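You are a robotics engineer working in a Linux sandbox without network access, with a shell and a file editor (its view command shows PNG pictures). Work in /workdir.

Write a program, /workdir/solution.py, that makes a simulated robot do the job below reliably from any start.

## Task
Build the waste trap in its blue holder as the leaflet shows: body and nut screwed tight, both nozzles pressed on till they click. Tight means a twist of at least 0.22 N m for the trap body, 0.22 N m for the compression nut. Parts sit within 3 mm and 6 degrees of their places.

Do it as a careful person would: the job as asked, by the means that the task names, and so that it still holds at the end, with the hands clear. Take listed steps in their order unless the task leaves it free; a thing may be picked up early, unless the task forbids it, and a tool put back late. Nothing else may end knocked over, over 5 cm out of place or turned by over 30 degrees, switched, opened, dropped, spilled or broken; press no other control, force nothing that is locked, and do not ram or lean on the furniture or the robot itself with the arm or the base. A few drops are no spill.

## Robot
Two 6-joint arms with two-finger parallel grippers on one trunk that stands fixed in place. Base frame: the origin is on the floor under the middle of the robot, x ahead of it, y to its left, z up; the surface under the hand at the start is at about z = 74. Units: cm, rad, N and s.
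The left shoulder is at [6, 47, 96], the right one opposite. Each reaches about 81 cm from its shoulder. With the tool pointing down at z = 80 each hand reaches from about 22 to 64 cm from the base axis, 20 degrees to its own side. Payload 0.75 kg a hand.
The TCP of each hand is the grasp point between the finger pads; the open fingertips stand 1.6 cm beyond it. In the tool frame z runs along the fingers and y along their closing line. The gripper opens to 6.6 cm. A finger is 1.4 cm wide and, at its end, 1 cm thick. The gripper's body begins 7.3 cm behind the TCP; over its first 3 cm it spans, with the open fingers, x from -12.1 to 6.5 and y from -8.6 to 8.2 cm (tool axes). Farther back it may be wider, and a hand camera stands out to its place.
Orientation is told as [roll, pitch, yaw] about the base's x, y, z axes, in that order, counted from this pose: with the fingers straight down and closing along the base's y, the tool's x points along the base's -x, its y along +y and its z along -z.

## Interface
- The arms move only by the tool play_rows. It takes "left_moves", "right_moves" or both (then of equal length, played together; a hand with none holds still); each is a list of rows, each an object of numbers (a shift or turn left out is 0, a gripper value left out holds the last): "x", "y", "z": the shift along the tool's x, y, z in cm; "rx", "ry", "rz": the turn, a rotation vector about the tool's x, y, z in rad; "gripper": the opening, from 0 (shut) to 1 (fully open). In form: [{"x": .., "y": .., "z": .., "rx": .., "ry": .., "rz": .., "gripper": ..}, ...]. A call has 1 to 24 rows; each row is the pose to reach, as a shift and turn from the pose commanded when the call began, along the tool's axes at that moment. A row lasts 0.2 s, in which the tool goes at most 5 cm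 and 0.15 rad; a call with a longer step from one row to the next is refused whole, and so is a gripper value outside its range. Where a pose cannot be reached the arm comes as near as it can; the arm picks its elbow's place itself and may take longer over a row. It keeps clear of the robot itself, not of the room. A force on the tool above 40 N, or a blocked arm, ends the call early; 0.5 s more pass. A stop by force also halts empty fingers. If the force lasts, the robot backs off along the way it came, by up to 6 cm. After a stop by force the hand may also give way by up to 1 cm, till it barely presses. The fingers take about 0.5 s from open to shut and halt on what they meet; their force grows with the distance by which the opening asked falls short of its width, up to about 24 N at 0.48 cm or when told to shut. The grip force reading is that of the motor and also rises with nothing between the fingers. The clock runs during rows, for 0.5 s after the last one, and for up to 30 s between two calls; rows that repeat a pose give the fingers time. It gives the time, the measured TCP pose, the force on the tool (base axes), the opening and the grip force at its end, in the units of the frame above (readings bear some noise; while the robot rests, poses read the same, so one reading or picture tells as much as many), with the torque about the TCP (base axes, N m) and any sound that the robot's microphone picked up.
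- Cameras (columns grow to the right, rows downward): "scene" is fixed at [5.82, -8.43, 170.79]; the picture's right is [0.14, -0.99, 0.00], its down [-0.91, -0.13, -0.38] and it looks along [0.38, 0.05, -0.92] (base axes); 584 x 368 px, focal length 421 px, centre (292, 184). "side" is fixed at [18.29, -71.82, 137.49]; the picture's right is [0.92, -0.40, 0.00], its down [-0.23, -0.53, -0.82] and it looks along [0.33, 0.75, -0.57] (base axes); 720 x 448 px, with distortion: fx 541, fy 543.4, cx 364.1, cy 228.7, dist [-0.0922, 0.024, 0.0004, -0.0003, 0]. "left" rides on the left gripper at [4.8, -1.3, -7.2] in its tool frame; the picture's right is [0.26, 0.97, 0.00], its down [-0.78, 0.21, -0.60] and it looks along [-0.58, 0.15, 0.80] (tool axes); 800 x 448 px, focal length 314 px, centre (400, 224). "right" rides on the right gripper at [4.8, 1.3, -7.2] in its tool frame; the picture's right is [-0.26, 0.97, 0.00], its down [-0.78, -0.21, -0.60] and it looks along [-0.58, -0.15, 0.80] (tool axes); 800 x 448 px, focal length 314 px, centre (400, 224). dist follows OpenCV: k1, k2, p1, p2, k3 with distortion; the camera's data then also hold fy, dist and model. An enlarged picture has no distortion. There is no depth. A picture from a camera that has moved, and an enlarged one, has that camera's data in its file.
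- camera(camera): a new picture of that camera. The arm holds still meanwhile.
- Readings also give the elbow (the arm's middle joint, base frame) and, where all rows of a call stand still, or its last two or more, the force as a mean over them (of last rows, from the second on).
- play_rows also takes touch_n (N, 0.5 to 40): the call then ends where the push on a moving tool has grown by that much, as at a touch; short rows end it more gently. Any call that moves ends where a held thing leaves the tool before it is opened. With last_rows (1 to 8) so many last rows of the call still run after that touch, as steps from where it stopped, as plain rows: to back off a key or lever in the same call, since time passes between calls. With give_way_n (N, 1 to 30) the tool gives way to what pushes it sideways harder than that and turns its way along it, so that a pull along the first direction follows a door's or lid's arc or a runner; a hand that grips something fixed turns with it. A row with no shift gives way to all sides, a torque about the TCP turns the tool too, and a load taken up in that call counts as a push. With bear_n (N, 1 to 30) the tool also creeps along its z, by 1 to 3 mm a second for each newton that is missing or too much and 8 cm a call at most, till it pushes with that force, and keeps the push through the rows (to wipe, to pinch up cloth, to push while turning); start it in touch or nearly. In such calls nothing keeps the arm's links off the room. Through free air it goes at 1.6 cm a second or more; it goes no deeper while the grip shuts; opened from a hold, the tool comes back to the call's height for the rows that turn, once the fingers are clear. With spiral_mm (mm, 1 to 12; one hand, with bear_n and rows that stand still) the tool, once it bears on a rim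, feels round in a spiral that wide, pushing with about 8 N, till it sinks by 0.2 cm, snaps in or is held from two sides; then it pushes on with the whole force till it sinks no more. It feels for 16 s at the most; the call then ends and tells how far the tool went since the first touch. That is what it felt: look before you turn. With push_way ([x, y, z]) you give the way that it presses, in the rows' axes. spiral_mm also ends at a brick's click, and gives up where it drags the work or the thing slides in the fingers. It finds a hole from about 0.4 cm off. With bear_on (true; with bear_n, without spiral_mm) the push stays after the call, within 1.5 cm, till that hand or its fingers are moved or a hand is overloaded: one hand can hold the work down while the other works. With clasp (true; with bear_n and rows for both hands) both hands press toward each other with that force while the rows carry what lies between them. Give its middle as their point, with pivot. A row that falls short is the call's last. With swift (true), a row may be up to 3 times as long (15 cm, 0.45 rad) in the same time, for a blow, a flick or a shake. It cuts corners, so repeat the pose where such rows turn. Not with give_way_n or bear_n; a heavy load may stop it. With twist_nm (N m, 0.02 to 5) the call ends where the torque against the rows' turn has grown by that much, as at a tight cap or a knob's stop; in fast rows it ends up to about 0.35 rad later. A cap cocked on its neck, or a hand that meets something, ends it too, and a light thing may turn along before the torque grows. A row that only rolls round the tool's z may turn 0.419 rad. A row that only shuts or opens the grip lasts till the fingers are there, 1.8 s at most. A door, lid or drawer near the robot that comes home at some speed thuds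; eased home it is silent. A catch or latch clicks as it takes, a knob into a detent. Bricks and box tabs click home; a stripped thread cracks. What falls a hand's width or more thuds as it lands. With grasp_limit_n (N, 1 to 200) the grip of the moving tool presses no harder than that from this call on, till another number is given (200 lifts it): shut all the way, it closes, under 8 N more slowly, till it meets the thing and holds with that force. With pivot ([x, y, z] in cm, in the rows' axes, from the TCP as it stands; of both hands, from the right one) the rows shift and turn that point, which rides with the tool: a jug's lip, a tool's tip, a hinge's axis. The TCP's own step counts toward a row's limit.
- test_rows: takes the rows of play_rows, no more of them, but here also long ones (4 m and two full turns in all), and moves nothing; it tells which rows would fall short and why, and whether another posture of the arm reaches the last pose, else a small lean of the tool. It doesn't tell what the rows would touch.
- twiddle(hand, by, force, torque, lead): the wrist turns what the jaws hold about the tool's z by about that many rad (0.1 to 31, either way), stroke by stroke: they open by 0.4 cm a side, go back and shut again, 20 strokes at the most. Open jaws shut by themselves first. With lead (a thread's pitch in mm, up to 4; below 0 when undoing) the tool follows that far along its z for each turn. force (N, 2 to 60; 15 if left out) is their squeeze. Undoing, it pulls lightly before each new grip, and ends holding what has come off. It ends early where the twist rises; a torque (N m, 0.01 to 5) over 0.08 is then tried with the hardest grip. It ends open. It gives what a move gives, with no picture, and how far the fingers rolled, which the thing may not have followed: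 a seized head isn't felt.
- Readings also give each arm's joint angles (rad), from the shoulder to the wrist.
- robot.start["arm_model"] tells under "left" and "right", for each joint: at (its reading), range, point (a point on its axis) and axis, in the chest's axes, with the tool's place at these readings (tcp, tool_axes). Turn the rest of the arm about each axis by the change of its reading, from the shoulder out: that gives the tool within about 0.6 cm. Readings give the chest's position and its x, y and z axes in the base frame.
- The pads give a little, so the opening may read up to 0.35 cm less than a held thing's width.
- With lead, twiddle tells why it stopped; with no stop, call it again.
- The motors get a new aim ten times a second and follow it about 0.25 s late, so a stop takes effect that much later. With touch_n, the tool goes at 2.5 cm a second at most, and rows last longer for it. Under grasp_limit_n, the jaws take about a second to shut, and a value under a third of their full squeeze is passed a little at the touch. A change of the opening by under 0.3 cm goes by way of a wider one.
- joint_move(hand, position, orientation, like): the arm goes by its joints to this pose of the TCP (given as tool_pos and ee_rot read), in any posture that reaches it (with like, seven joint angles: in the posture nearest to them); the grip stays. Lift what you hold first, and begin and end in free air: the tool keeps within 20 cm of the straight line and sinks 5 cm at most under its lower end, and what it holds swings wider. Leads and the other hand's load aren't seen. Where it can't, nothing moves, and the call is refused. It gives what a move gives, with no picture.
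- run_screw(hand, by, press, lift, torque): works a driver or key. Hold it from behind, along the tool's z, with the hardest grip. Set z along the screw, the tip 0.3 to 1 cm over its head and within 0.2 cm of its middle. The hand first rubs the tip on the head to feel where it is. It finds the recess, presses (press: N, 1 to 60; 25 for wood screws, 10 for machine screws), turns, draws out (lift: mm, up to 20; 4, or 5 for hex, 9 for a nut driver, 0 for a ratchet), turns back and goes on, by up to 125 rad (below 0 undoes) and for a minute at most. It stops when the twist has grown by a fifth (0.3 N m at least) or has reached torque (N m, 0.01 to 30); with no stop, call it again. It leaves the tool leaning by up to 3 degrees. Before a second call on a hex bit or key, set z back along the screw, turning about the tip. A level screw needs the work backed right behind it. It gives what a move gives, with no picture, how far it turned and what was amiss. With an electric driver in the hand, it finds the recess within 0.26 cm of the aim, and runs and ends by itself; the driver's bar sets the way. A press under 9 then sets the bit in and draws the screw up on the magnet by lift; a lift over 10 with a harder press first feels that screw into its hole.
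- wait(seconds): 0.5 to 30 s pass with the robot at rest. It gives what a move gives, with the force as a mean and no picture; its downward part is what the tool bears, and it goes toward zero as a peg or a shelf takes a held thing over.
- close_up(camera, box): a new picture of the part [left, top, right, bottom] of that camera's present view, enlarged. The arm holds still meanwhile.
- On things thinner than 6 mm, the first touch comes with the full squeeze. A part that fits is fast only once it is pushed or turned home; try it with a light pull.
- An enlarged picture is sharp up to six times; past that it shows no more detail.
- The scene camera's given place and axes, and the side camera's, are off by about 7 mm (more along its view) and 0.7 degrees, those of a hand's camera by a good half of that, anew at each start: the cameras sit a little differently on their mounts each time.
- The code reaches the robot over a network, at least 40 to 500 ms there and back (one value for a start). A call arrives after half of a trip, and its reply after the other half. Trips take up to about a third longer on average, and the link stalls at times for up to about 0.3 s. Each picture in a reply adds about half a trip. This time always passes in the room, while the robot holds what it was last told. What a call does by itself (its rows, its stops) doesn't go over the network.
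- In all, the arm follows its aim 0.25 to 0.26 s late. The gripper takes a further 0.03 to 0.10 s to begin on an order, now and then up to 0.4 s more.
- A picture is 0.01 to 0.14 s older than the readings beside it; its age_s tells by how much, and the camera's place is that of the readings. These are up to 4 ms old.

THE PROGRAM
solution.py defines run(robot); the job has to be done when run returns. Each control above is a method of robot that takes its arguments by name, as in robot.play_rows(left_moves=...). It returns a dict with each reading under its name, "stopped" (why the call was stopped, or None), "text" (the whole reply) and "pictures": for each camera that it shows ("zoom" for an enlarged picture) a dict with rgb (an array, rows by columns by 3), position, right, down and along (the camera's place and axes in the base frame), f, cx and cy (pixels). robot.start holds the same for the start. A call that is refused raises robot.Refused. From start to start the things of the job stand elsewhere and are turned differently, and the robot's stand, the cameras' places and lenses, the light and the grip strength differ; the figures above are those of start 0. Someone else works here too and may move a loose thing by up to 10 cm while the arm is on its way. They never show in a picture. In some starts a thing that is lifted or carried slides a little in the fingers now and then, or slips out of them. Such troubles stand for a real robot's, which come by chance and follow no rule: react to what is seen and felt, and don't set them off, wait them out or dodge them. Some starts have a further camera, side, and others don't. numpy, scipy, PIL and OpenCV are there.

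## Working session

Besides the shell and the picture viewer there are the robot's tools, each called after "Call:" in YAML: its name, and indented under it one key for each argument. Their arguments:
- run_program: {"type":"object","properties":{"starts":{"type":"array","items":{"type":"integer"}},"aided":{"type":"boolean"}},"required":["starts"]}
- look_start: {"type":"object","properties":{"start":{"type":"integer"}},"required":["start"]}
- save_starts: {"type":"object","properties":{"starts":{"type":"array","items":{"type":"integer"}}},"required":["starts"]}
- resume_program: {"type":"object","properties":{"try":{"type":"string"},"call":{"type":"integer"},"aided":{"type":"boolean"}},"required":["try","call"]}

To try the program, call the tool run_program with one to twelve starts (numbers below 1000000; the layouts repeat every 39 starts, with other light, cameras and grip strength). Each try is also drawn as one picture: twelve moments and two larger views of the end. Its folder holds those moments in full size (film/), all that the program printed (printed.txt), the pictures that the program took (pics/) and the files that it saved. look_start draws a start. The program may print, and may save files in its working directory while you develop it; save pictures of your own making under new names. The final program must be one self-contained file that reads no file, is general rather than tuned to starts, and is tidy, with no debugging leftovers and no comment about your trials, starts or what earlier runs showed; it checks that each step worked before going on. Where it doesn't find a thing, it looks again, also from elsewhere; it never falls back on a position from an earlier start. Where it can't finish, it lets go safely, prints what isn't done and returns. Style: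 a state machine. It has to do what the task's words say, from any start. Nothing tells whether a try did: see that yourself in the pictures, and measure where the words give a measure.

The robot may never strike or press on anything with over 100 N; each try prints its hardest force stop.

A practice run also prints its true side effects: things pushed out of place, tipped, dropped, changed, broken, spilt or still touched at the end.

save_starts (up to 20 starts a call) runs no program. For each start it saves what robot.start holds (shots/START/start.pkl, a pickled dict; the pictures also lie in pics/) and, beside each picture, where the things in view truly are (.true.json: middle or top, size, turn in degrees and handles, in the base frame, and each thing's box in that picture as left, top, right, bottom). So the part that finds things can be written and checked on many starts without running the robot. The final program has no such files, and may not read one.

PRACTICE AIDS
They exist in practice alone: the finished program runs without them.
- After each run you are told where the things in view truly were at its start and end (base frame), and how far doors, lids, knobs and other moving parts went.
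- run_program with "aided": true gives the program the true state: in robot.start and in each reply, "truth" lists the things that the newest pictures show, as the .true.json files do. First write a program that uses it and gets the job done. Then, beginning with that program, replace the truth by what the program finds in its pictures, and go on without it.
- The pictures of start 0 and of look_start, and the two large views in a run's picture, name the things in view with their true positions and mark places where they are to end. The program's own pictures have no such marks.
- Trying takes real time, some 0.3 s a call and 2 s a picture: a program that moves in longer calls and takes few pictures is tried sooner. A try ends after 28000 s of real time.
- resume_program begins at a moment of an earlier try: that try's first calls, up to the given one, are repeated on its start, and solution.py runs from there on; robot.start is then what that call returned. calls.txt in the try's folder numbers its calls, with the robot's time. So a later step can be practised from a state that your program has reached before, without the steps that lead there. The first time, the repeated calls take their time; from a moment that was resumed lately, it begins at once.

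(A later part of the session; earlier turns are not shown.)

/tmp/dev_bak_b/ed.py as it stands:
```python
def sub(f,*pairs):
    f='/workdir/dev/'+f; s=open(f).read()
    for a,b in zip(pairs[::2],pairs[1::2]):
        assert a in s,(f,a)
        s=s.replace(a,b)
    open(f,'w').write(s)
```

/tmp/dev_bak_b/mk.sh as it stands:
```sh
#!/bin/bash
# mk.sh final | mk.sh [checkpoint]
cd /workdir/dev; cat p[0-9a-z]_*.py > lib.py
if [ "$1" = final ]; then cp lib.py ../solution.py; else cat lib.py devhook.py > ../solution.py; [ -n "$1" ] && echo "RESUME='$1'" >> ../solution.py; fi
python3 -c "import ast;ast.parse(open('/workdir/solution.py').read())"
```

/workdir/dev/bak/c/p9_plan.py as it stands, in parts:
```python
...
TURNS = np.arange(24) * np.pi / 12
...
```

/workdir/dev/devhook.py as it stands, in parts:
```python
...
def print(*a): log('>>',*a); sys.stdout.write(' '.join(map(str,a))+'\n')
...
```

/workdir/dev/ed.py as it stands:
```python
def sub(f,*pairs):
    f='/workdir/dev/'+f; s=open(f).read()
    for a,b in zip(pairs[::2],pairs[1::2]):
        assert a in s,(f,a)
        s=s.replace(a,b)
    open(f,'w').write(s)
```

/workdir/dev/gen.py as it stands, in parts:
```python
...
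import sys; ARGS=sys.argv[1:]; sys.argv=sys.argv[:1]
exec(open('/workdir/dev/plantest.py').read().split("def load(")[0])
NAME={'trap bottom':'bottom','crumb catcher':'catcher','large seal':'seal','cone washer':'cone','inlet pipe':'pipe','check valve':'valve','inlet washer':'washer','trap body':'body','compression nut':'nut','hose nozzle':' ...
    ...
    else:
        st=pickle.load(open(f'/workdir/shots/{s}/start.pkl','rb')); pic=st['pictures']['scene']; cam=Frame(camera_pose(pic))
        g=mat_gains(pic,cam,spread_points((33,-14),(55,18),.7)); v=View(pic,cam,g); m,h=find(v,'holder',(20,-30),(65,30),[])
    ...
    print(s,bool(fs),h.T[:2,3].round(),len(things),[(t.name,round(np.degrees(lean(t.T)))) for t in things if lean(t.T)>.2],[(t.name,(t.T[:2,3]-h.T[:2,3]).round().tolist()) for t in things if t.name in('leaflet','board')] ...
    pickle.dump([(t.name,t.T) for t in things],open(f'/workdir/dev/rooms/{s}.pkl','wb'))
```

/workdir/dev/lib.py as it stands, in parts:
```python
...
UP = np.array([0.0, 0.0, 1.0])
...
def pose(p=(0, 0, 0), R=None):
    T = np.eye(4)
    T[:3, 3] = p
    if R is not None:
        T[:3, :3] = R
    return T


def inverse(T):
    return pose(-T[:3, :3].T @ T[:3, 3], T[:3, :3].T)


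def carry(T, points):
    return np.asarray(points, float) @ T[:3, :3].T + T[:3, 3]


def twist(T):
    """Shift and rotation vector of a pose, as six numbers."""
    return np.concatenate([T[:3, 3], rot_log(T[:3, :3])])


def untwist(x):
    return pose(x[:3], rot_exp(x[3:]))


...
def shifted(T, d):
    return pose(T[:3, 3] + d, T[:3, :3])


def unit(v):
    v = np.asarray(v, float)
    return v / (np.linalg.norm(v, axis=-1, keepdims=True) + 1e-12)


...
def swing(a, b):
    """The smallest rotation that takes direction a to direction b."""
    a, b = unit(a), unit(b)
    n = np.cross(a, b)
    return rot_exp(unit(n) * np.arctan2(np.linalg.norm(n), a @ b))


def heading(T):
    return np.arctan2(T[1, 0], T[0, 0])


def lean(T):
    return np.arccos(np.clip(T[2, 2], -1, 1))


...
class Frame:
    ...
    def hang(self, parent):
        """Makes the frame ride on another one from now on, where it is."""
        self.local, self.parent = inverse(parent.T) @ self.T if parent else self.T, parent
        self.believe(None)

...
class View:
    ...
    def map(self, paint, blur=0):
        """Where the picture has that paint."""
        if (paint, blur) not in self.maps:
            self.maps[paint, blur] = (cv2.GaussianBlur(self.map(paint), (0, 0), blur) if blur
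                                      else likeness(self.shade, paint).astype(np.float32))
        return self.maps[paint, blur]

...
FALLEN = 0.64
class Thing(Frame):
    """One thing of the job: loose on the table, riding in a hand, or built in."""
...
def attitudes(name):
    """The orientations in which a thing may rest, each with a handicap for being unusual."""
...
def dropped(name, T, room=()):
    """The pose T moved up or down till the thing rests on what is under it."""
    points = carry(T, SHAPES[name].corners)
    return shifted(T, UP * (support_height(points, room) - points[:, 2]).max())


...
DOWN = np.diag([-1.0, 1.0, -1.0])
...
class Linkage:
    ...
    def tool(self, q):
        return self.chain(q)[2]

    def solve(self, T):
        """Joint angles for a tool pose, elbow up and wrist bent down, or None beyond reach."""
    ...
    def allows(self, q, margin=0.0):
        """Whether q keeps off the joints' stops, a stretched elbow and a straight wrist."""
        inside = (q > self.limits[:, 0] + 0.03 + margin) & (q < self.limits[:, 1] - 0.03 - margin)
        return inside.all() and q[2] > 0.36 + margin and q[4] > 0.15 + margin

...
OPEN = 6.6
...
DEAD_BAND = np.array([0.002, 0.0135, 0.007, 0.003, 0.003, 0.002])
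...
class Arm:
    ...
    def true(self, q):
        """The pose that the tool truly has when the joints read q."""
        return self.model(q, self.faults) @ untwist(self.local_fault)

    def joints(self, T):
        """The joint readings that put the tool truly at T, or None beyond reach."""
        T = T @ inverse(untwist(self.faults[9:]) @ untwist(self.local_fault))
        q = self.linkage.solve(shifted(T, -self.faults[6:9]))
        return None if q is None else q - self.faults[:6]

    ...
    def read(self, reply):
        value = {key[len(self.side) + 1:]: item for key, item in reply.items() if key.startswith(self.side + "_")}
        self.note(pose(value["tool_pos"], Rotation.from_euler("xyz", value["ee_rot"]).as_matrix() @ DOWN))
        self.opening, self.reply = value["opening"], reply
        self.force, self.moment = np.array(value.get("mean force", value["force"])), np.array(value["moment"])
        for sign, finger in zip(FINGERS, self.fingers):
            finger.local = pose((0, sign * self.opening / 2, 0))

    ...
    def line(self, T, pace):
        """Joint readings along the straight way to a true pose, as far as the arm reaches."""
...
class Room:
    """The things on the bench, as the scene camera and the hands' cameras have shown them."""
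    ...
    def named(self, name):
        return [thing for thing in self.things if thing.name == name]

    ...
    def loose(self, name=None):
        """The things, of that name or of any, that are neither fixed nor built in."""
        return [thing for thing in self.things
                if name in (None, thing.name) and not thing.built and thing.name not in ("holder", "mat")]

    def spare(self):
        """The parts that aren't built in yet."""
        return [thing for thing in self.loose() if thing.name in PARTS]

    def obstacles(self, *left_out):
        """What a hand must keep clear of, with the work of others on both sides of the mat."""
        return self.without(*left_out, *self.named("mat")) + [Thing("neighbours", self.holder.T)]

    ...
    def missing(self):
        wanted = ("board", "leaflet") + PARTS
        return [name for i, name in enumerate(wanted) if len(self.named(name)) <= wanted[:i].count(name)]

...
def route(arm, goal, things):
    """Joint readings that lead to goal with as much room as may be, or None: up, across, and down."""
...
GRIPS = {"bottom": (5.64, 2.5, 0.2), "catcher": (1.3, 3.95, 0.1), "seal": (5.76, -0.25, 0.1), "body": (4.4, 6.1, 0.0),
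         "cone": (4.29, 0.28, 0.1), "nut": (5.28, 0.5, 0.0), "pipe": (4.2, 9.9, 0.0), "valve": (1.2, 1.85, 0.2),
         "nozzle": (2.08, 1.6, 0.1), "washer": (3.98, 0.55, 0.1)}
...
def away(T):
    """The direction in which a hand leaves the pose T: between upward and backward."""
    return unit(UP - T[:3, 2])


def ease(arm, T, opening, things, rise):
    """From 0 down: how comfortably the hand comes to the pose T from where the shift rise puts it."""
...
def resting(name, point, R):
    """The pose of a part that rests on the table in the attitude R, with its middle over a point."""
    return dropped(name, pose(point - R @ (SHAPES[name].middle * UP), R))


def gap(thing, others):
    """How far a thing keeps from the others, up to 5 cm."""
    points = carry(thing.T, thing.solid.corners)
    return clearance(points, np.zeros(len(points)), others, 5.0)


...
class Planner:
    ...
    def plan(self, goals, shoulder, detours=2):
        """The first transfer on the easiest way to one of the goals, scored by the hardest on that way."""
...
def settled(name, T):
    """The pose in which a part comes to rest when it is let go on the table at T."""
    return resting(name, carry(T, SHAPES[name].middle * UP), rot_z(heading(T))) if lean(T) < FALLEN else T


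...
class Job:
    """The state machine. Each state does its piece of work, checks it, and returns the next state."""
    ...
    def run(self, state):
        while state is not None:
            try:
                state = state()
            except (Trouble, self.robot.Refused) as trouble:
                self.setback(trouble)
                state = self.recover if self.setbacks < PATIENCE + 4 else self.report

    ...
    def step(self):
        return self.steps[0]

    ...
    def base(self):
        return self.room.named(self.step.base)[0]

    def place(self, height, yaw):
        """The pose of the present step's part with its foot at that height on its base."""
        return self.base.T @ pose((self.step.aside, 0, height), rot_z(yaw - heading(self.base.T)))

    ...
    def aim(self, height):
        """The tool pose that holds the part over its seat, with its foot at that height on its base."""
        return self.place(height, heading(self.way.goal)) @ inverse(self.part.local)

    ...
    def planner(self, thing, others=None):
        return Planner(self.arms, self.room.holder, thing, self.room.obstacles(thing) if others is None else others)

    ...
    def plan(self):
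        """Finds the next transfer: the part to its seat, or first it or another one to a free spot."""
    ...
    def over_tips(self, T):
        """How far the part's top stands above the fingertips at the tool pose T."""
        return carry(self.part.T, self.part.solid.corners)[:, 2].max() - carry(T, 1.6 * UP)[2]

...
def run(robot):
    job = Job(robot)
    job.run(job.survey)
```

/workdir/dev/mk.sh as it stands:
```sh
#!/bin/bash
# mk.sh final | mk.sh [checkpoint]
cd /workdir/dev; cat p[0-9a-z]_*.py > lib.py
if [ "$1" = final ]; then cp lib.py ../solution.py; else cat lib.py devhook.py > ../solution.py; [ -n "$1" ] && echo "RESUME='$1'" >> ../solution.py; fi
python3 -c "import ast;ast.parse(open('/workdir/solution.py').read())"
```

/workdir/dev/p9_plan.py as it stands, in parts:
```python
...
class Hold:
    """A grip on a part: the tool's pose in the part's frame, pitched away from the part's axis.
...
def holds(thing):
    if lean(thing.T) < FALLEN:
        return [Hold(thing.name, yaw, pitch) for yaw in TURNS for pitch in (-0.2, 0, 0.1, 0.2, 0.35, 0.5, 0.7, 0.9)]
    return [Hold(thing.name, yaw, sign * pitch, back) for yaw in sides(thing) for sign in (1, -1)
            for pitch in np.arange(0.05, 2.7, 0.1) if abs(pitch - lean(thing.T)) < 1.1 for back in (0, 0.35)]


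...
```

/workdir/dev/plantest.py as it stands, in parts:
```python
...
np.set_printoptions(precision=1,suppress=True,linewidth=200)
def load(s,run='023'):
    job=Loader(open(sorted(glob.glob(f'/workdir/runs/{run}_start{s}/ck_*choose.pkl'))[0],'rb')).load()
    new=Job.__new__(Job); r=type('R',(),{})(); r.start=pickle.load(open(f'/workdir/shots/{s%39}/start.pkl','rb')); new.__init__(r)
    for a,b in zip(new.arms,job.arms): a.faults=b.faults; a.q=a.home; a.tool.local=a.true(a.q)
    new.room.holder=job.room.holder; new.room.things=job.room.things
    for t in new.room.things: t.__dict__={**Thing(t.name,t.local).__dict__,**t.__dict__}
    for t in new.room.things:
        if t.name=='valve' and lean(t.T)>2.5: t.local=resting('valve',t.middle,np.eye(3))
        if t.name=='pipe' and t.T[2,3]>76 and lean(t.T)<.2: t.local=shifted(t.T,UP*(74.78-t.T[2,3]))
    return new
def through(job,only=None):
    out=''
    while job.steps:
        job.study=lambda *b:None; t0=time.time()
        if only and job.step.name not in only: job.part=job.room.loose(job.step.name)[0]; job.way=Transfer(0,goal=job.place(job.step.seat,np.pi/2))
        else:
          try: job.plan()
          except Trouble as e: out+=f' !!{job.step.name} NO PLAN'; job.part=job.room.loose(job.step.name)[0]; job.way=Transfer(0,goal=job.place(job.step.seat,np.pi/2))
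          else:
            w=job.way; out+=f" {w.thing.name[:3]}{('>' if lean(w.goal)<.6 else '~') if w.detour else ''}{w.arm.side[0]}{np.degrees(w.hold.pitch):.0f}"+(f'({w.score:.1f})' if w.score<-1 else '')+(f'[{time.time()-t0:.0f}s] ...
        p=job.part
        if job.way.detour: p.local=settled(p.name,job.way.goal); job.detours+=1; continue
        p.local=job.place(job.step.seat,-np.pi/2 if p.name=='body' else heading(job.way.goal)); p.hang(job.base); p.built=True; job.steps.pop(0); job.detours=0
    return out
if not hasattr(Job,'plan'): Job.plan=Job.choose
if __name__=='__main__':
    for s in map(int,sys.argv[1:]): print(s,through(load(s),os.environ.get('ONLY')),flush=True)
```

```bash
cd /workdir/dev; cat > dry.py <<'E'
# dry run of planner and routes: dry.py MODE rooms...   MODE: plain | moved | fallen[:name]
import sys; ARGS=sys.argv[1:]; sys.argv=sys.argv[:1]
exec(open('/workdir/dev/plantest.py').read().split("def load(")[0])
def room(s):
    r=type('R',(),{})(); r.start=pickle.load(open(f'/workdir/shots/{s}/start.pkl','rb')); j=Job(r)
    L=pickle.load(open(f'/workdir/dev/rooms/{s}.pkl','rb')); H=L[0][1]
    if not any(n=='board' for n,_ in L): L.append(('board',pose(H[:3,3]+(17,0,0))))
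    j.room.things=[Thing(n,T) for n,T in L]; j.room.holder=j.room.things[0]
    for t in j.room.things:
        if t.name=='leaflet' and abs(t.T[0,3]-H[0,3]-31)<.01: t.local=shifted(t.T,(-3,0,0))
        if t.name=='valve' and lean(t.T)>2.5: t.local=resting('valve',t.middle,np.eye(3))
        if t.name=='pipe' and t.T[2,3]>76 and lean(t.T)<.2: t.local=shifted(t.T,UP*(74.78-t.T[2,3]))
    for a in j.arms: put(a,a.home); a.opening=OPEN
    return j
def put(arm,q): arm.q=q; arm.tool.local=arm.true(q)
def go(j,arm,T):
    for o in j.arms:
        if o is not arm and np.abs(o.q-o.home).max()>.1:
            if route(o,o.home,j.room.obstacles()) is None: return '!HOME'
            put(o,o.home)
    q=arm.joints(T)
    if q is None or not arm.linkage.allows(q): return '!REACH'
    r=route(arm,q,j.room.obstacles(arm.held)); put(arm,q)
    return '!ROUTE' if r is None else ''
def free_spot(j,p,R,near,dice,radius):
    for _ in range(200):
        pt=near+np.r_[dice.uniform(-radius,radius,2),0]; T=dropped(p.name,resting(p.name,pt,R),j.room.things)
        rel=pt-j.room.holder.T[:3,3]
        if -11<rel[0]<13 and abs(rel[1])<28 and gap(Thing(p.name,T),j.room.obstacles(p))>.3: return T
    return p.T
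def through(j,mode,seed=0):
    out=''; dice=np.random.default_rng(seed); hit=set(); only=mode.partition(':')[2]
    while j.steps:
        t0=time.time(); n=len(j.steps)
        if only and j.step.name!=only:
            p=j.room.loose(j.step.name)[0]; p.local=j.place(j.step.seat,-np.pi/2); p.hang(j.base); p.built=True; j.steps.pop(0); continue
        if mode!='plain' and n not in hit:
            hit.add(n); p=j.room.loose(j.step.name)[0]; p.sure=True
            if mode.startswith('moved'): p.local=free_spot(j,p,p.T[:3,:3],p.middle,dice,8)
            else:
                opts=[R for R,h in attitudes(p.name) if h>0]; R=opts[dice.integers(len(opts))] if opts else np.eye(3)
                p.local=free_spot(j,p,R,p.middle+(j.room.holder.T[:3,3]-p.middle)*dice.uniform(0,.8),dice,5)
                out+=f' <{p.name[:3]} {np.degrees(lean(p.T)):.0f} at {(p.middle-j.room.holder.T[:3,3])[:2].round().astype(int).tolist()}>'.replace(', ',',')
        try: j.plan()
        except Trouble as e: out+=f' !!{j.step.name}'; p=j.room.loose(j.step.name)[0]; p.local=j.place(j.step.seat,-np.pi/2); p.hang(j.base); p.built=True; j.steps.pop(0); j.detours=0; continue
        w=j.way; a=w.arm; p=w.thing; p.sure=True
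        out+=f" {p.name[:3]}{('>' if lean(w.goal)<.6 else '~') if w.detour else ''}{a.side[0]}{np.degrees(w.hold.pitch):.0f}"+(f'({w.score:.1f})' if w.score<-1.5 else '')+(f'[{time.time()-t0:.0f}s]' if time.time()-t0>8 else '')
        T=p.T@w.hold.T; a.opening=OPEN if ease(a,shifted(T,5*away(T)),OPEN,j.room.obstacles(p),0*UP)>=-1 else w.hold.wide
        out+=go(j,a,shifted(T,5*away(T))); put(a,a.joints(T)); p.hang(a.tool); a.held=p; a.opening=w.hold.width; put(a,a.joints(shifted(T,2.5*UP)))
        out+=go(j,a,shifted(w.goal,3*UP)@inverse(p.local) if w.detour else j.aim(j.step.entry+2)).lower()
        T=w.goal@w.hold.T; p.hang(None); a.held=None; a.opening=OPEN
        if w.detour: p.local=settled(p.name,w.goal); j.detours+=1
        else: p.local=j.place(j.step.seat,-np.pi/2 if p.name=='body' else heading(w.goal)); p.hang(j.base); p.built=True; j.steps.pop(0); j.detours=0
        put(a,a.joints(T)); path=a.line(shifted(T,(j.over_tips(T)+2.5)*away(T)),.7); put(a,path[-1])
    return out
if __name__=='__main__':
    for s in map(int,ARGS[1:]):
        for mode in ARGS[0].split(','): print(s,through(room(s%25),mode,s),flush=True)
E
cat > d2.sh <<'E'
cd /workdir/dev; cat p[0-9a-z]_*.py > lib.py; m=$1; shift; A=(); B=(); i=0; for s in "$@"; do if ((i++%2)); then B+=($s); else A+=($s); fi; done
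export OMP_NUM_THREADS=1 OPENBLAS_NUM_THREADS=1; python3 dry.py $m ${A[@]} > /tmp/a.txt 2>&1 & python3 dry.py $m ${B[@]} > /tmp/b.txt 2>&1; wait; cat /tmp/a.txt /tmp/b.txt | sort -s -n
E
time bash d2.sh plain $(seq 0 24)
```

```text
Still running in the background as job /tmp/bash_jobs.1000/24a5a4aa3e86 (pid 7235).
```

```bash
cat /tmp/bash_jobs.1000/24a5a4aa3e86/stdout
```

```text
0  botr11 catl11 seal20 bodl20[34s] conl20 nutr11 pip~r-100(-2.2)[21s] pipr-72(-1.5) valr20 noz>r6(-2.6)[29s] valr-43(-1.9) nozr20 nozl40(-1.9) wasr11
1  botl11 catl6 seal6 bodl0 conl20 nutr6 pipr20 valr20 valr11 nozr20 nozr6 wasl6
2  botr29 catl29 seal29 con>r6 pip>r0 bodr20[13s] conr29 nutr0 pipr0 valr11 vall29 nozr6 nozr6 wasr6
3  botr11 catr20 seal29 bodr29[12s] conr40(-1.5) nutr0 pipr6 vall20 valr40 nozr6 nozr6 wasr6
4  botl11 catr6 seal6 bodl0[10s] conl25 nutl-11 pipr11 valr20 valr52(-1.8) nozl11 nozr6 wasl6
5  botl11 catl6 seal6 bodl0[9s] pip>r6(-1.6) conr29 nutr20 pipr11 valr20 valr29 nozl-11 nozr6 wasr11
6  botl11 catl6 seal6 was>l6[12s] bodl0[11s] conl29 nutr20 pipr40(-1.8) vall29 valr20 nozl-11 nozr20 wasl6
7  botl11 catl6 seal6 was>l29 bodl0 conl11 nutl11 pip>r29(-1.7) pipl11 vall29 vall40 nozl6 nozr40 wasl6
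8  botl11 catl11 seal20 con>l11 was>r6[21s] bodl11[15s] conl20 nutr11 pipr20 valr11 vall29 nozl20 nozr6 wasr6
9  botl11 catl6 seal6 con>l20 was>l20[15s] bodl0[10s] conl6 nutl11 pipr29 vall20 valr11 nozl6 nozl29 wasl6
10  botl11 catl6 seal6 was>l20[12s] bodl0[8s] conl20 nutl0 pipr40(-1.9) vall40 vall52(-1.8) nozr40 nozr20 wasl6
11  botl11 catl11 seal15(-1.8) bodl11[18s] conl29 nutl20 pip~r-95(-2.2)[32s] pipr-72(-1.5) valr20 valr-11 nozr20 nozr6 wasr11
12  botl11 catl6 seal6 bodl0[9s] conl35 nutl6 pipr29 vall11 valr20 nozl20 nozr40(-1.6) wasr48(-2.5)
13  botl11 catl6 seal0(-5.1)[20s] bodl0[14s] conl20 nutl0 pipl29 vall11 vall20 nozl11 nozl0 wasl6
14  botr40 catl6 seal11 bodl0[9s] conr50(-1.6) nutl29 pipl29 vall11 vall20 nozl6 nozr40 wasl6
15  botl11 catr6 seal6 was>l6[10s] bodl0 conl6 nutr6 pip~r-97(-2.4)[24s] pipr-72(-1.7) valr20 valr11 nozr20 nozr6 wasl6
16  botl11 catl6 seal24(-5.2)[13s] con>l6 bodl6[9s] conl6 nutr29 pipr20 vall11 valr11 nozl20 nozl20 wasl11
17  botl11 catl11 seal24(-5.1)[10s] bodl11[9s] conl20 nutr0 pip>r40(-1.8) pipr6 valr11 valr20 nozr6 nozr20 wasl20
18  botl11 catl6 seal6 was>l6[11s] bodl0[9s] conl6 nutr29 pipl20 valr11 valr29 nozr11 nozl-11 wasl6
19  botr11 catl6 seal25(-5.2)[11s] was>r29[16s] bodl11[10s] conr11 nutr6 pipr20 valr11 vall11 nozr6 nozl40 wasl11
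20  botr11 catl20 seal20 bodr0[8s] conr40 nutr20 pip~r100(-2.1)[11s] pipl-54 valr11 valr40 nozr6 nozr6 wasr20
21  botl11 catl11 seal20 bodl11 conl11 nutr0 pipr11 valr11 valr29 nozr6 nozr20 !!washer
22  botl11 catl6 seal6 bodl0[14s] conl29 nutr29 pipl6 vall11 vall29 nozl6 nozl20 wasr29
23  botl11 catl6 seal6 con>l0 was>l6[15s] bodl0[15s] conl6 nutl0 pip~r100(-2.2)[25s] pipr-66(-1.5) vall11 vall11 nozl-11 nozr20 wasl6
24  botl11 catl6 seal6(-5.2)[13s] val>r11[34s] was>r20[36s] bodl11[38s] conr23(-4.4)[17s] nutr0 pipr0 valr11 vall11 nozr6 nozr20 wasr6
```

```bash
cd /workdir/dev; cat > /tmp/t1.py <<'E'
exec(open('/workdir/dev/dry.py').read().split("if __name__")[0])
for s in (21,12,24):
    j=room(s); H=j.room.holder.T[:3,3]
    print(s,H,[(t.name,(t.middle-H).round(1).tolist(),round(np.degrees(lean(t.T)))) for t in j.room.things if t.name in('washer','cone','board','leaflet')])
    for n in ('washer','cone'):
        p=j.room.named(n)[0]
        for label,ob in (('all',j.room.obstacles(p)),('fixed',j.room.obstacles(*j.room.spare())),('none',[])):
            pl=j.planner(p,ob); sc,a,h=pl.picks[0]; print('  ',n,label,round(sc,2),a.side,np.degrees([h.yaw,h.pitch]).round())
E
python3 /tmp/t1.py; python3 - <<'E'
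import json,glob
for s in (21,12,24,9,1,6,14,19):
  seen=set()
  for f in glob.glob(f'/workdir/shots/{s}/**/*.true.json',recursive=True):
    d=json.load(open(f)); d=d if isinstance(d,list) else d['things']
    for u in d:
        if u['name'] in('inlet washer','cone washer','large seal') and u['tilt']>2 and u['name'] not in seen: seen.add(u['name']); print(s,{k:v for k,v in u.items() if k!='box'})
E
```

```text
21 [40.2 -3.  74. ] [('leaflet', [35.1, 0.0, 13.2], 0), ('board', [18.3, -1.0, 1.4], 0), ('cone', [-7.1, 14.9, 0.4], 0), ('washer', [22.9, -1.5, 1.6], 24)]
   washer all -inf left [  0. -11.]
   washer fixed -inf left [  0. -11.]
   washer none -inf left [  0. -11.]
   cone all -0.0 left [60.  6.]
   cone fixed -0.0 left [60.  6.]
   cone none -0.0 left [60.  6.]
12 [41.5  6.1 74. ] [('board', [18.6, 2.4, 1.4], 0), ('leaflet', [35.4, 3.2, 13.1], 0), ('cone', [23.3, 3.3, 1.2], 0), ('washer', [21.6, -11.0, 1.4], 0)]
   washer all -12.72 right [15. 57.]
   washer fixed -1.83 right [12. 50.]
   washer none -0.61 right [30. 40.]
   cone all -1.1 left [311.  35.]
   cone fixed -1.05 left [327.  35.]
   cone none -0.62 left [315.  40.]
24 [36.9 -3.6 74. ] [('leaflet', [35.1, 0.0, 13.2], 0), ('cone', [14.0, 2.8, 0.5], 0), ('washer', [9.0, -5.8, 0.6], 0), ('board', [17.0, 0.0, 1.4], 0)]
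   washer all -0.0 right [120.   6.]
   washer fixed -0.0 right [120.   6.]
   washer none -0.0 right [120.   6.]
   cone all -4.03 left [165.  23.]
   cone fixed -4.03 left [165.  23.]
   cone none -0.25 right [255.  20.]
21 {'name': 'inlet washer', 'centre': [63.1, -4.5, 75.0], 'size': [4.0, 4.0, 1.2], 'yaw': -174.0, 'tilt': 24, 'foot_top_z': [73.6, 76.5]}
12 {'name': 'cone washer', 'centre': [64.6, 9.4, 75.0], 'size': [4.3, 4.3, 0.9], 'yaw': -117.0, 'tilt': 18, 'foot_top_z': [73.6, 76.3]}
9 {'name': 'inlet washer', 'centre': [52.9, 4.3, 75.0], 'size': [4.0, 4.0, 1.2], 'yaw': -33.0, 'tilt': 24, 'foot_top_z': [73.3, 76.7]}
1 {'name': 'cone washer', 'centre': [57.6, 7.1, 75.1], 'size': [4.3, 4.3, 0.9], 'yaw': -74.0, 'tilt': 22, 'foot_top_z': [73.6, 76.5]}
6 {'name': 'cone washer', 'centre': [63.3, 15.9, 75.0], 'size': [4.3, 4.3, 0.9], 'yaw': -104.0, 'tilt': 19, 'foot_top_z': [73.7, 76.2]}
14 {'name': 'cone washer', 'centre': [65.6, -11.0, 75.0], 'size': [4.3, 4.3, 0.9], 'yaw': 36.0, 'tilt': 19, 'foot_top_z': [73.6, 76.3]}
19 {'name': 'inlet washer', 'centre': [47.8, -5.1, 74.8], 'size': [4.0, 4.0, 1.2], 'yaw': 146.0, 'tilt': 13, 'foot_top_z': [73.7, 76.0]}
```

```bash
cd /workdir/dev; python3 - <<'E'
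from ed import sub
sub('p9_plan.py','''    if lean(thing.T) < FALLEN:
        return [Hold(thing.name, yaw, pitch) for yaw in TURNS for pitch in (-0.2, 0, 0.1, 0.2, 0.35, 0.5, 0.7, 0.9)]
''','''    if lean(thing.T) < FALLEN:
        pitches = (-0.2, 0, 0.1, 0.2, 0.35, 0.5, 0.7, 0.9) + (-0.45, 1.05, 1.2) * int(lean(thing.T) > 0.12)
        return [Hold(thing.name, yaw, pitch) for yaw in TURNS for pitch in pitches]
''')
sub('dry.py','''    for a in j.arms: put(a,a.home); a.opening=OPEN
''','''    for a in j.arms: put(a,a.home); a.opening=OPEN
    B=j.room.named('board')[0]; j.hidden={}
    if s in(13,16,17,19,24):
        t=j.room.named('seal')[0]; t.local=dropped('seal',t.T,j.room.things)
        t=j.room.named('cone')[0]; t.local=dropped('cone',t.T,j.room.things)
    for n,c,tilt in {21:[('washer',(63.1,-4.5,75),24)],12:[('cone',(64.6,9.4,75),18)],9:[('washer',(52.9,4.3,75),24)],1:[('cone',(57.6,7.1,75.1),22)],6:[('cone',(63.3,15.9,75),19)],14:[('cone',(65.6,-11,75),19)],19:[('washer',(47.8,-5.1,74.8),13)]}.get(s,[]):
        t=j.room.named(n)[0]; l=carry(inverse(B.T),c); d=B.T[:3,0]*np.sign(l[0]) if abs(l[1])<18 else B.T[:3,1]*np.sign(l[1])
        if s==19: d=unit((c-H[:3,3])*[1,1,0])
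        R=swing(UP,UP+np.tan(np.radians(tilt))*d); j.hidden[t]=dropped(n,pose(c-R@t.solid.middle,R)); t.local=resting(n,np.array(c),np.eye(3))
        t.local=dropped(n,t.T,j.room.things)
''','''        w=j.way; a=w.arm; p=w.thing; p.sure=True
''','''        w=j.way; a=w.arm; p=w.thing; p.sure=True
        if p in j.hidden and mode=='plain': p.local=j.hidden.pop(p); out+=' (lean)'; continue
''')
E
time bash d2.sh plain 21 12 9 1 6 14 19 24
```

```text
1  botl11 catl6 seal6 bodl0 (lean) conl40 nutr6 pipr20 valr20 valr11 nozr20 nozr6 wasl6
6  botl11 catl6 seal6 was>l6[10s] bodl0[9s] (lean) conl40 nutr20 pipr40(-1.8) vall29 valr20 nozl-11 nozr20 wasl6
9  botl11 catl6 seal6 con>l20 (lean) bodl0[16s] conl6 nutl11 pipr29 vall20 valr11 nozl6 nozl29 wasl-31(-1.7)
12  botl11 catl6 seal6 bodl0[10s] (lean) conl50(-1.7) nutl6 pipr29 vall11 valr20 nozl20 nozr40(-1.6) wasr48(-2.5)
14  botr40 catl6 seal11 bodl0[11s] (lean) noz>r6(-6.2) conr36(-5.5) nutr40 pipl29 vall11 vall20 nozl6 nozl11 wasl6
19  botr11 catl6 seal20 (lean) bodl11[8s] conr11 nutr6 pipr20 valr11 vall11 nozr6 nozl40 wasr16
21  botl11 catl11 seal20 bodl11 conl11 nutr0 pipr11 valr11 valr29 nozr6 nozr20 (lean) wasr63(-2.1)[13s]
24  botl11 catl6 seal6 val>r11[11s] was>r20[19s] bodl11[16s] conr20 nutr0 pipr0 valr11 vall11 nozr6 nozr20 wasr6
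real	3m40.086s
user	6m56.625s
sys	0m0.335s
```

```bash
cd /workdir/dev; cat > smoke.py <<'E'
# state machine against a crude kinematic robot: smoke.py FAULTRATE rooms...
exec(open('/workdir/dev/dry.py').read().split("if __name__")[0])
RATE=float(ARGS[0])
class Fake:
    class Refused(Exception): pass
    def __init__(s,j,seed):
        s.j=j; s.dice=np.random.default_rng(seed); s.cmd={a.side:a.q.copy() for a in j.arms}; s.q=dict(s.cmd); s.op={a.side:OPEN for a in j.arms}; s.n=0; s.turned=0; s.rim=False; s.rows=0; s.snapped=set()
    def play_rows(s,left_moves=None,right_moves=None,twist_nm=None):
        j=s.j; a=j.arms[left_moves is None]; rows=left_moves or right_moves; k=a.side; s.n+=1; s.rows+=len(rows); text=''; M=0; stopped=None
        assert 1<=len(rows)<=24
        T0=a.linkage.tool(s.cmd[k]); last=np.eye(4); q5=s.q[k][5]
        for r in rows:
            D=untwist(np.array([r.get(c,0.) for c in('x','y','z','rx','ry','rz')])); d=twist(inverse(last)@D); last=D
            if np.linalg.norm(d[:3])>5 or np.linalg.norm(d[3:])>(.419 if np.linalg.norm(d[3:5])<.01 else .15): print('   REFUSE',d); raise s.Refused('long row')
            q=a.linkage.solve(T0@D); s.cmd[k]=q; s.q[k]=np.clip(s.q[k],q-DEAD_BAND,q+DEAD_BAND)
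        if 'gripper' in r:
            s.op[k]=r['gripper']*OPEN
            if r['gripper']==0: s.op[k]=(GRIPS[j.part.name][0] if sys._getframe(4).f_code.co_name=='screw' else j.way.hold.width)-.1 if s.dice.random()>RATE else 0; s.rim=s.dice.random()<RATE
        if a.held and j.steps and a.held.name==j.step.name:
            if len(rows)>10 and s.dice.random()<RATE/4: s.op[k]=0; stopped='left the tool'
            T=a.linkage.tool(s.q[k]); P=pose((-j.step.aside,0,0))@inverse(j.base.T)@a.true(s.q[k])@a.held.local
            floor=j.step.caught+.1 if s.rim else j.step.rest
            if j.step.fastening=='thread':
                if twist_nm or s.turned>17: s.turned+=abs(s.q[k][5]-q5)
                floor=max(floor-s.turned*.052,j.step.seat); M=.45*(s.turned>15.5)
            if np.linalg.norm(P[:2,3])<1 and P[2,3]<floor:
                if j.step.fastening=='click' and not s.rim and P[2,3]<floor-1 and len(j.steps) not in s.snapped: text='heard: snap'; s.snapped.add(len(j.steps))
                s.q[k]=a.linkage.solve(shifted(T,(floor-P[2,3])*UP))
        elif j.steps and j.step.fastening!='thread': s.turned=0
        T=a.linkage.tool(s.q[k])
        return {k+'_tool_pos':T[:3,3],k+'_ee_rot':Rotation.from_matrix(T[:3,:3]@DOWN).as_euler('xyz'),k+'_opening':s.op[k],k+'_force':[0,0,0],k+'_moment':[0,0,M],'stopped':stopped,'text':text}
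Room.look=lambda s,arm,*a:None
Room.pin=lambda s,v,t:.6 if F.dice.random()>RATE/3 else .1
Room.overview=lambda s:None
hexagon_turn=lambda *a:0.
find=lambda *a:(0,None)
def revise(s,v):
    for n in s.missing():
        t=Thing(n,np.eye(4)); t.local=free_spot(F.j,t,np.eye(3),s.holder.T[:3,3],F.dice,20); s.things.append(t)
Room.revise=revise
for s in map(int,ARGS[1:]):
    j=room(s%25); F=Fake(j,s); j.robot=j.room.robot=F; j.arm=j.arms[0]; j.make_room=lambda:None
    for a in j.arms: a.robot=F
    j.run(j.choose); print(s,'calls',F.n,'rows',F.rows,flush=True)
E
cat p[0-9a-z]_*.py > lib.py; export OMP_NUM_THREADS=1; (timeout 500 python3 smoke.py 0 1 3 > /tmp/a.txt 2>&1 & timeout 500 python3 smoke.py 0.2 4 18 22 > /tmp/b.txt 2>&1; wait); cat /tmp/a.txt /tmp/b.txt
```

```text
The trap is built.
1 calls 284 rows 1907
The trap is built.
3 calls 288 rows 1957
Setback: the bottom doesn't go in
Setback: the bottom doesn't go in
Setback: the fingers haven't got the body as they should
Setback: the fingers haven't got the cone as they should
Setback: the fingers haven't got the nut as they should
Setback: the pipe isn't at its place
Setback: the valve isn't at its place
Setback: the washer isn't home yet
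Setback: the washer isn't home yet
The trap is built.
4 calls 433 rows 3176
Setback: the bottom doesn't go in
Setback: the bottom has left the fingers
Setback: the fingers haven't got the catcher as they should
Setback: the seal doesn't show between the fingers
Setback: the seal doesn't show between the fingers
Setback: the body has left the fingers
Setback: the body binds on its thread
Setback: the fingers haven't got the cone as they should
Setback: the cone doesn't show between the fingers
Setback: the cone has left the fingers
Setback: the cone doesn't show between the fingers
Setback: the nut doesn't show between the fingers
Setback: the fingers haven't got the nut as they should
Setback: the fingers haven't got the nut as they should
Setback: the fingers haven't got the valve as they should
Setback: the fingers haven't got the nozzle as they should
Setback: the fingers haven't got the nozzle as they should
Setback: the fingers haven't got the nozzle as they should
Setback: the fingers haven't got the washer as they should
Setback: the washer doesn't show between the fingers
The trap is built.
18 calls 566 rows 4330
Setback: the fingers haven't got the bottom as they should
Setback: the bottom doesn't show between the fingers
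Setback: the fingers haven't got the bottom as they should
Setback: the catcher isn't at its place
Setback: the nut has left the fingers
Setback: the fingers haven't got the nut as they should
Setback: the fingers haven't got the valve as they should
Setback: the valve doesn't go in
Setback: the fingers haven't got the nozzle as they should
Setback: the nozzle has left the fingers
Setback: the fingers haven't got the nozzle as they should
Setback: the fingers haven't got the nozzle as they should
Setback: the nozzle has left the fingers
Setback: the fingers haven't got the nozzle as they should
Setback: the fingers haven't got the nozzle as they should
Setback: the washer isn't home yet
Setback: the washer isn't home yet
Setback: the washer isn't home yet
Setback: the washer isn't home yet
Setback: the washer isn't home yet
Setback: the fingers haven't got the washer as they should
Setback: the fingers haven't got the washer as they should
Setback: the washer isn't home yet
Setback: the washer doesn't go in
Setback: the washer doesn't go in
Not done: washer
22 calls 589 rows 4331
```

```bash
cd /workdir/dev; bash mk.sh; cp lib.py /tmp/lib_run026.py; mkdir -p bak/d; cp p[0-9a-z]_*.py devhook.py bak/d/; (nohup nice -n 19 bash d2.sh fallen:nozzle,fallen:valve,fallen:pipe,fallen:nut,fallen:catcher,fallen:bottom,fallen:body,fallen:washer,fallen:cone 100 101 102 103 104 107 109 112 > /tmp/fallen.txt 2>&1 &) ; (nohup bash -c 'for i in 1 2 3; do sleep 600; top -b -n1 | head -22; done' > /tmp/top.txt 2>&1 &)
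```

```text
(no output)
```

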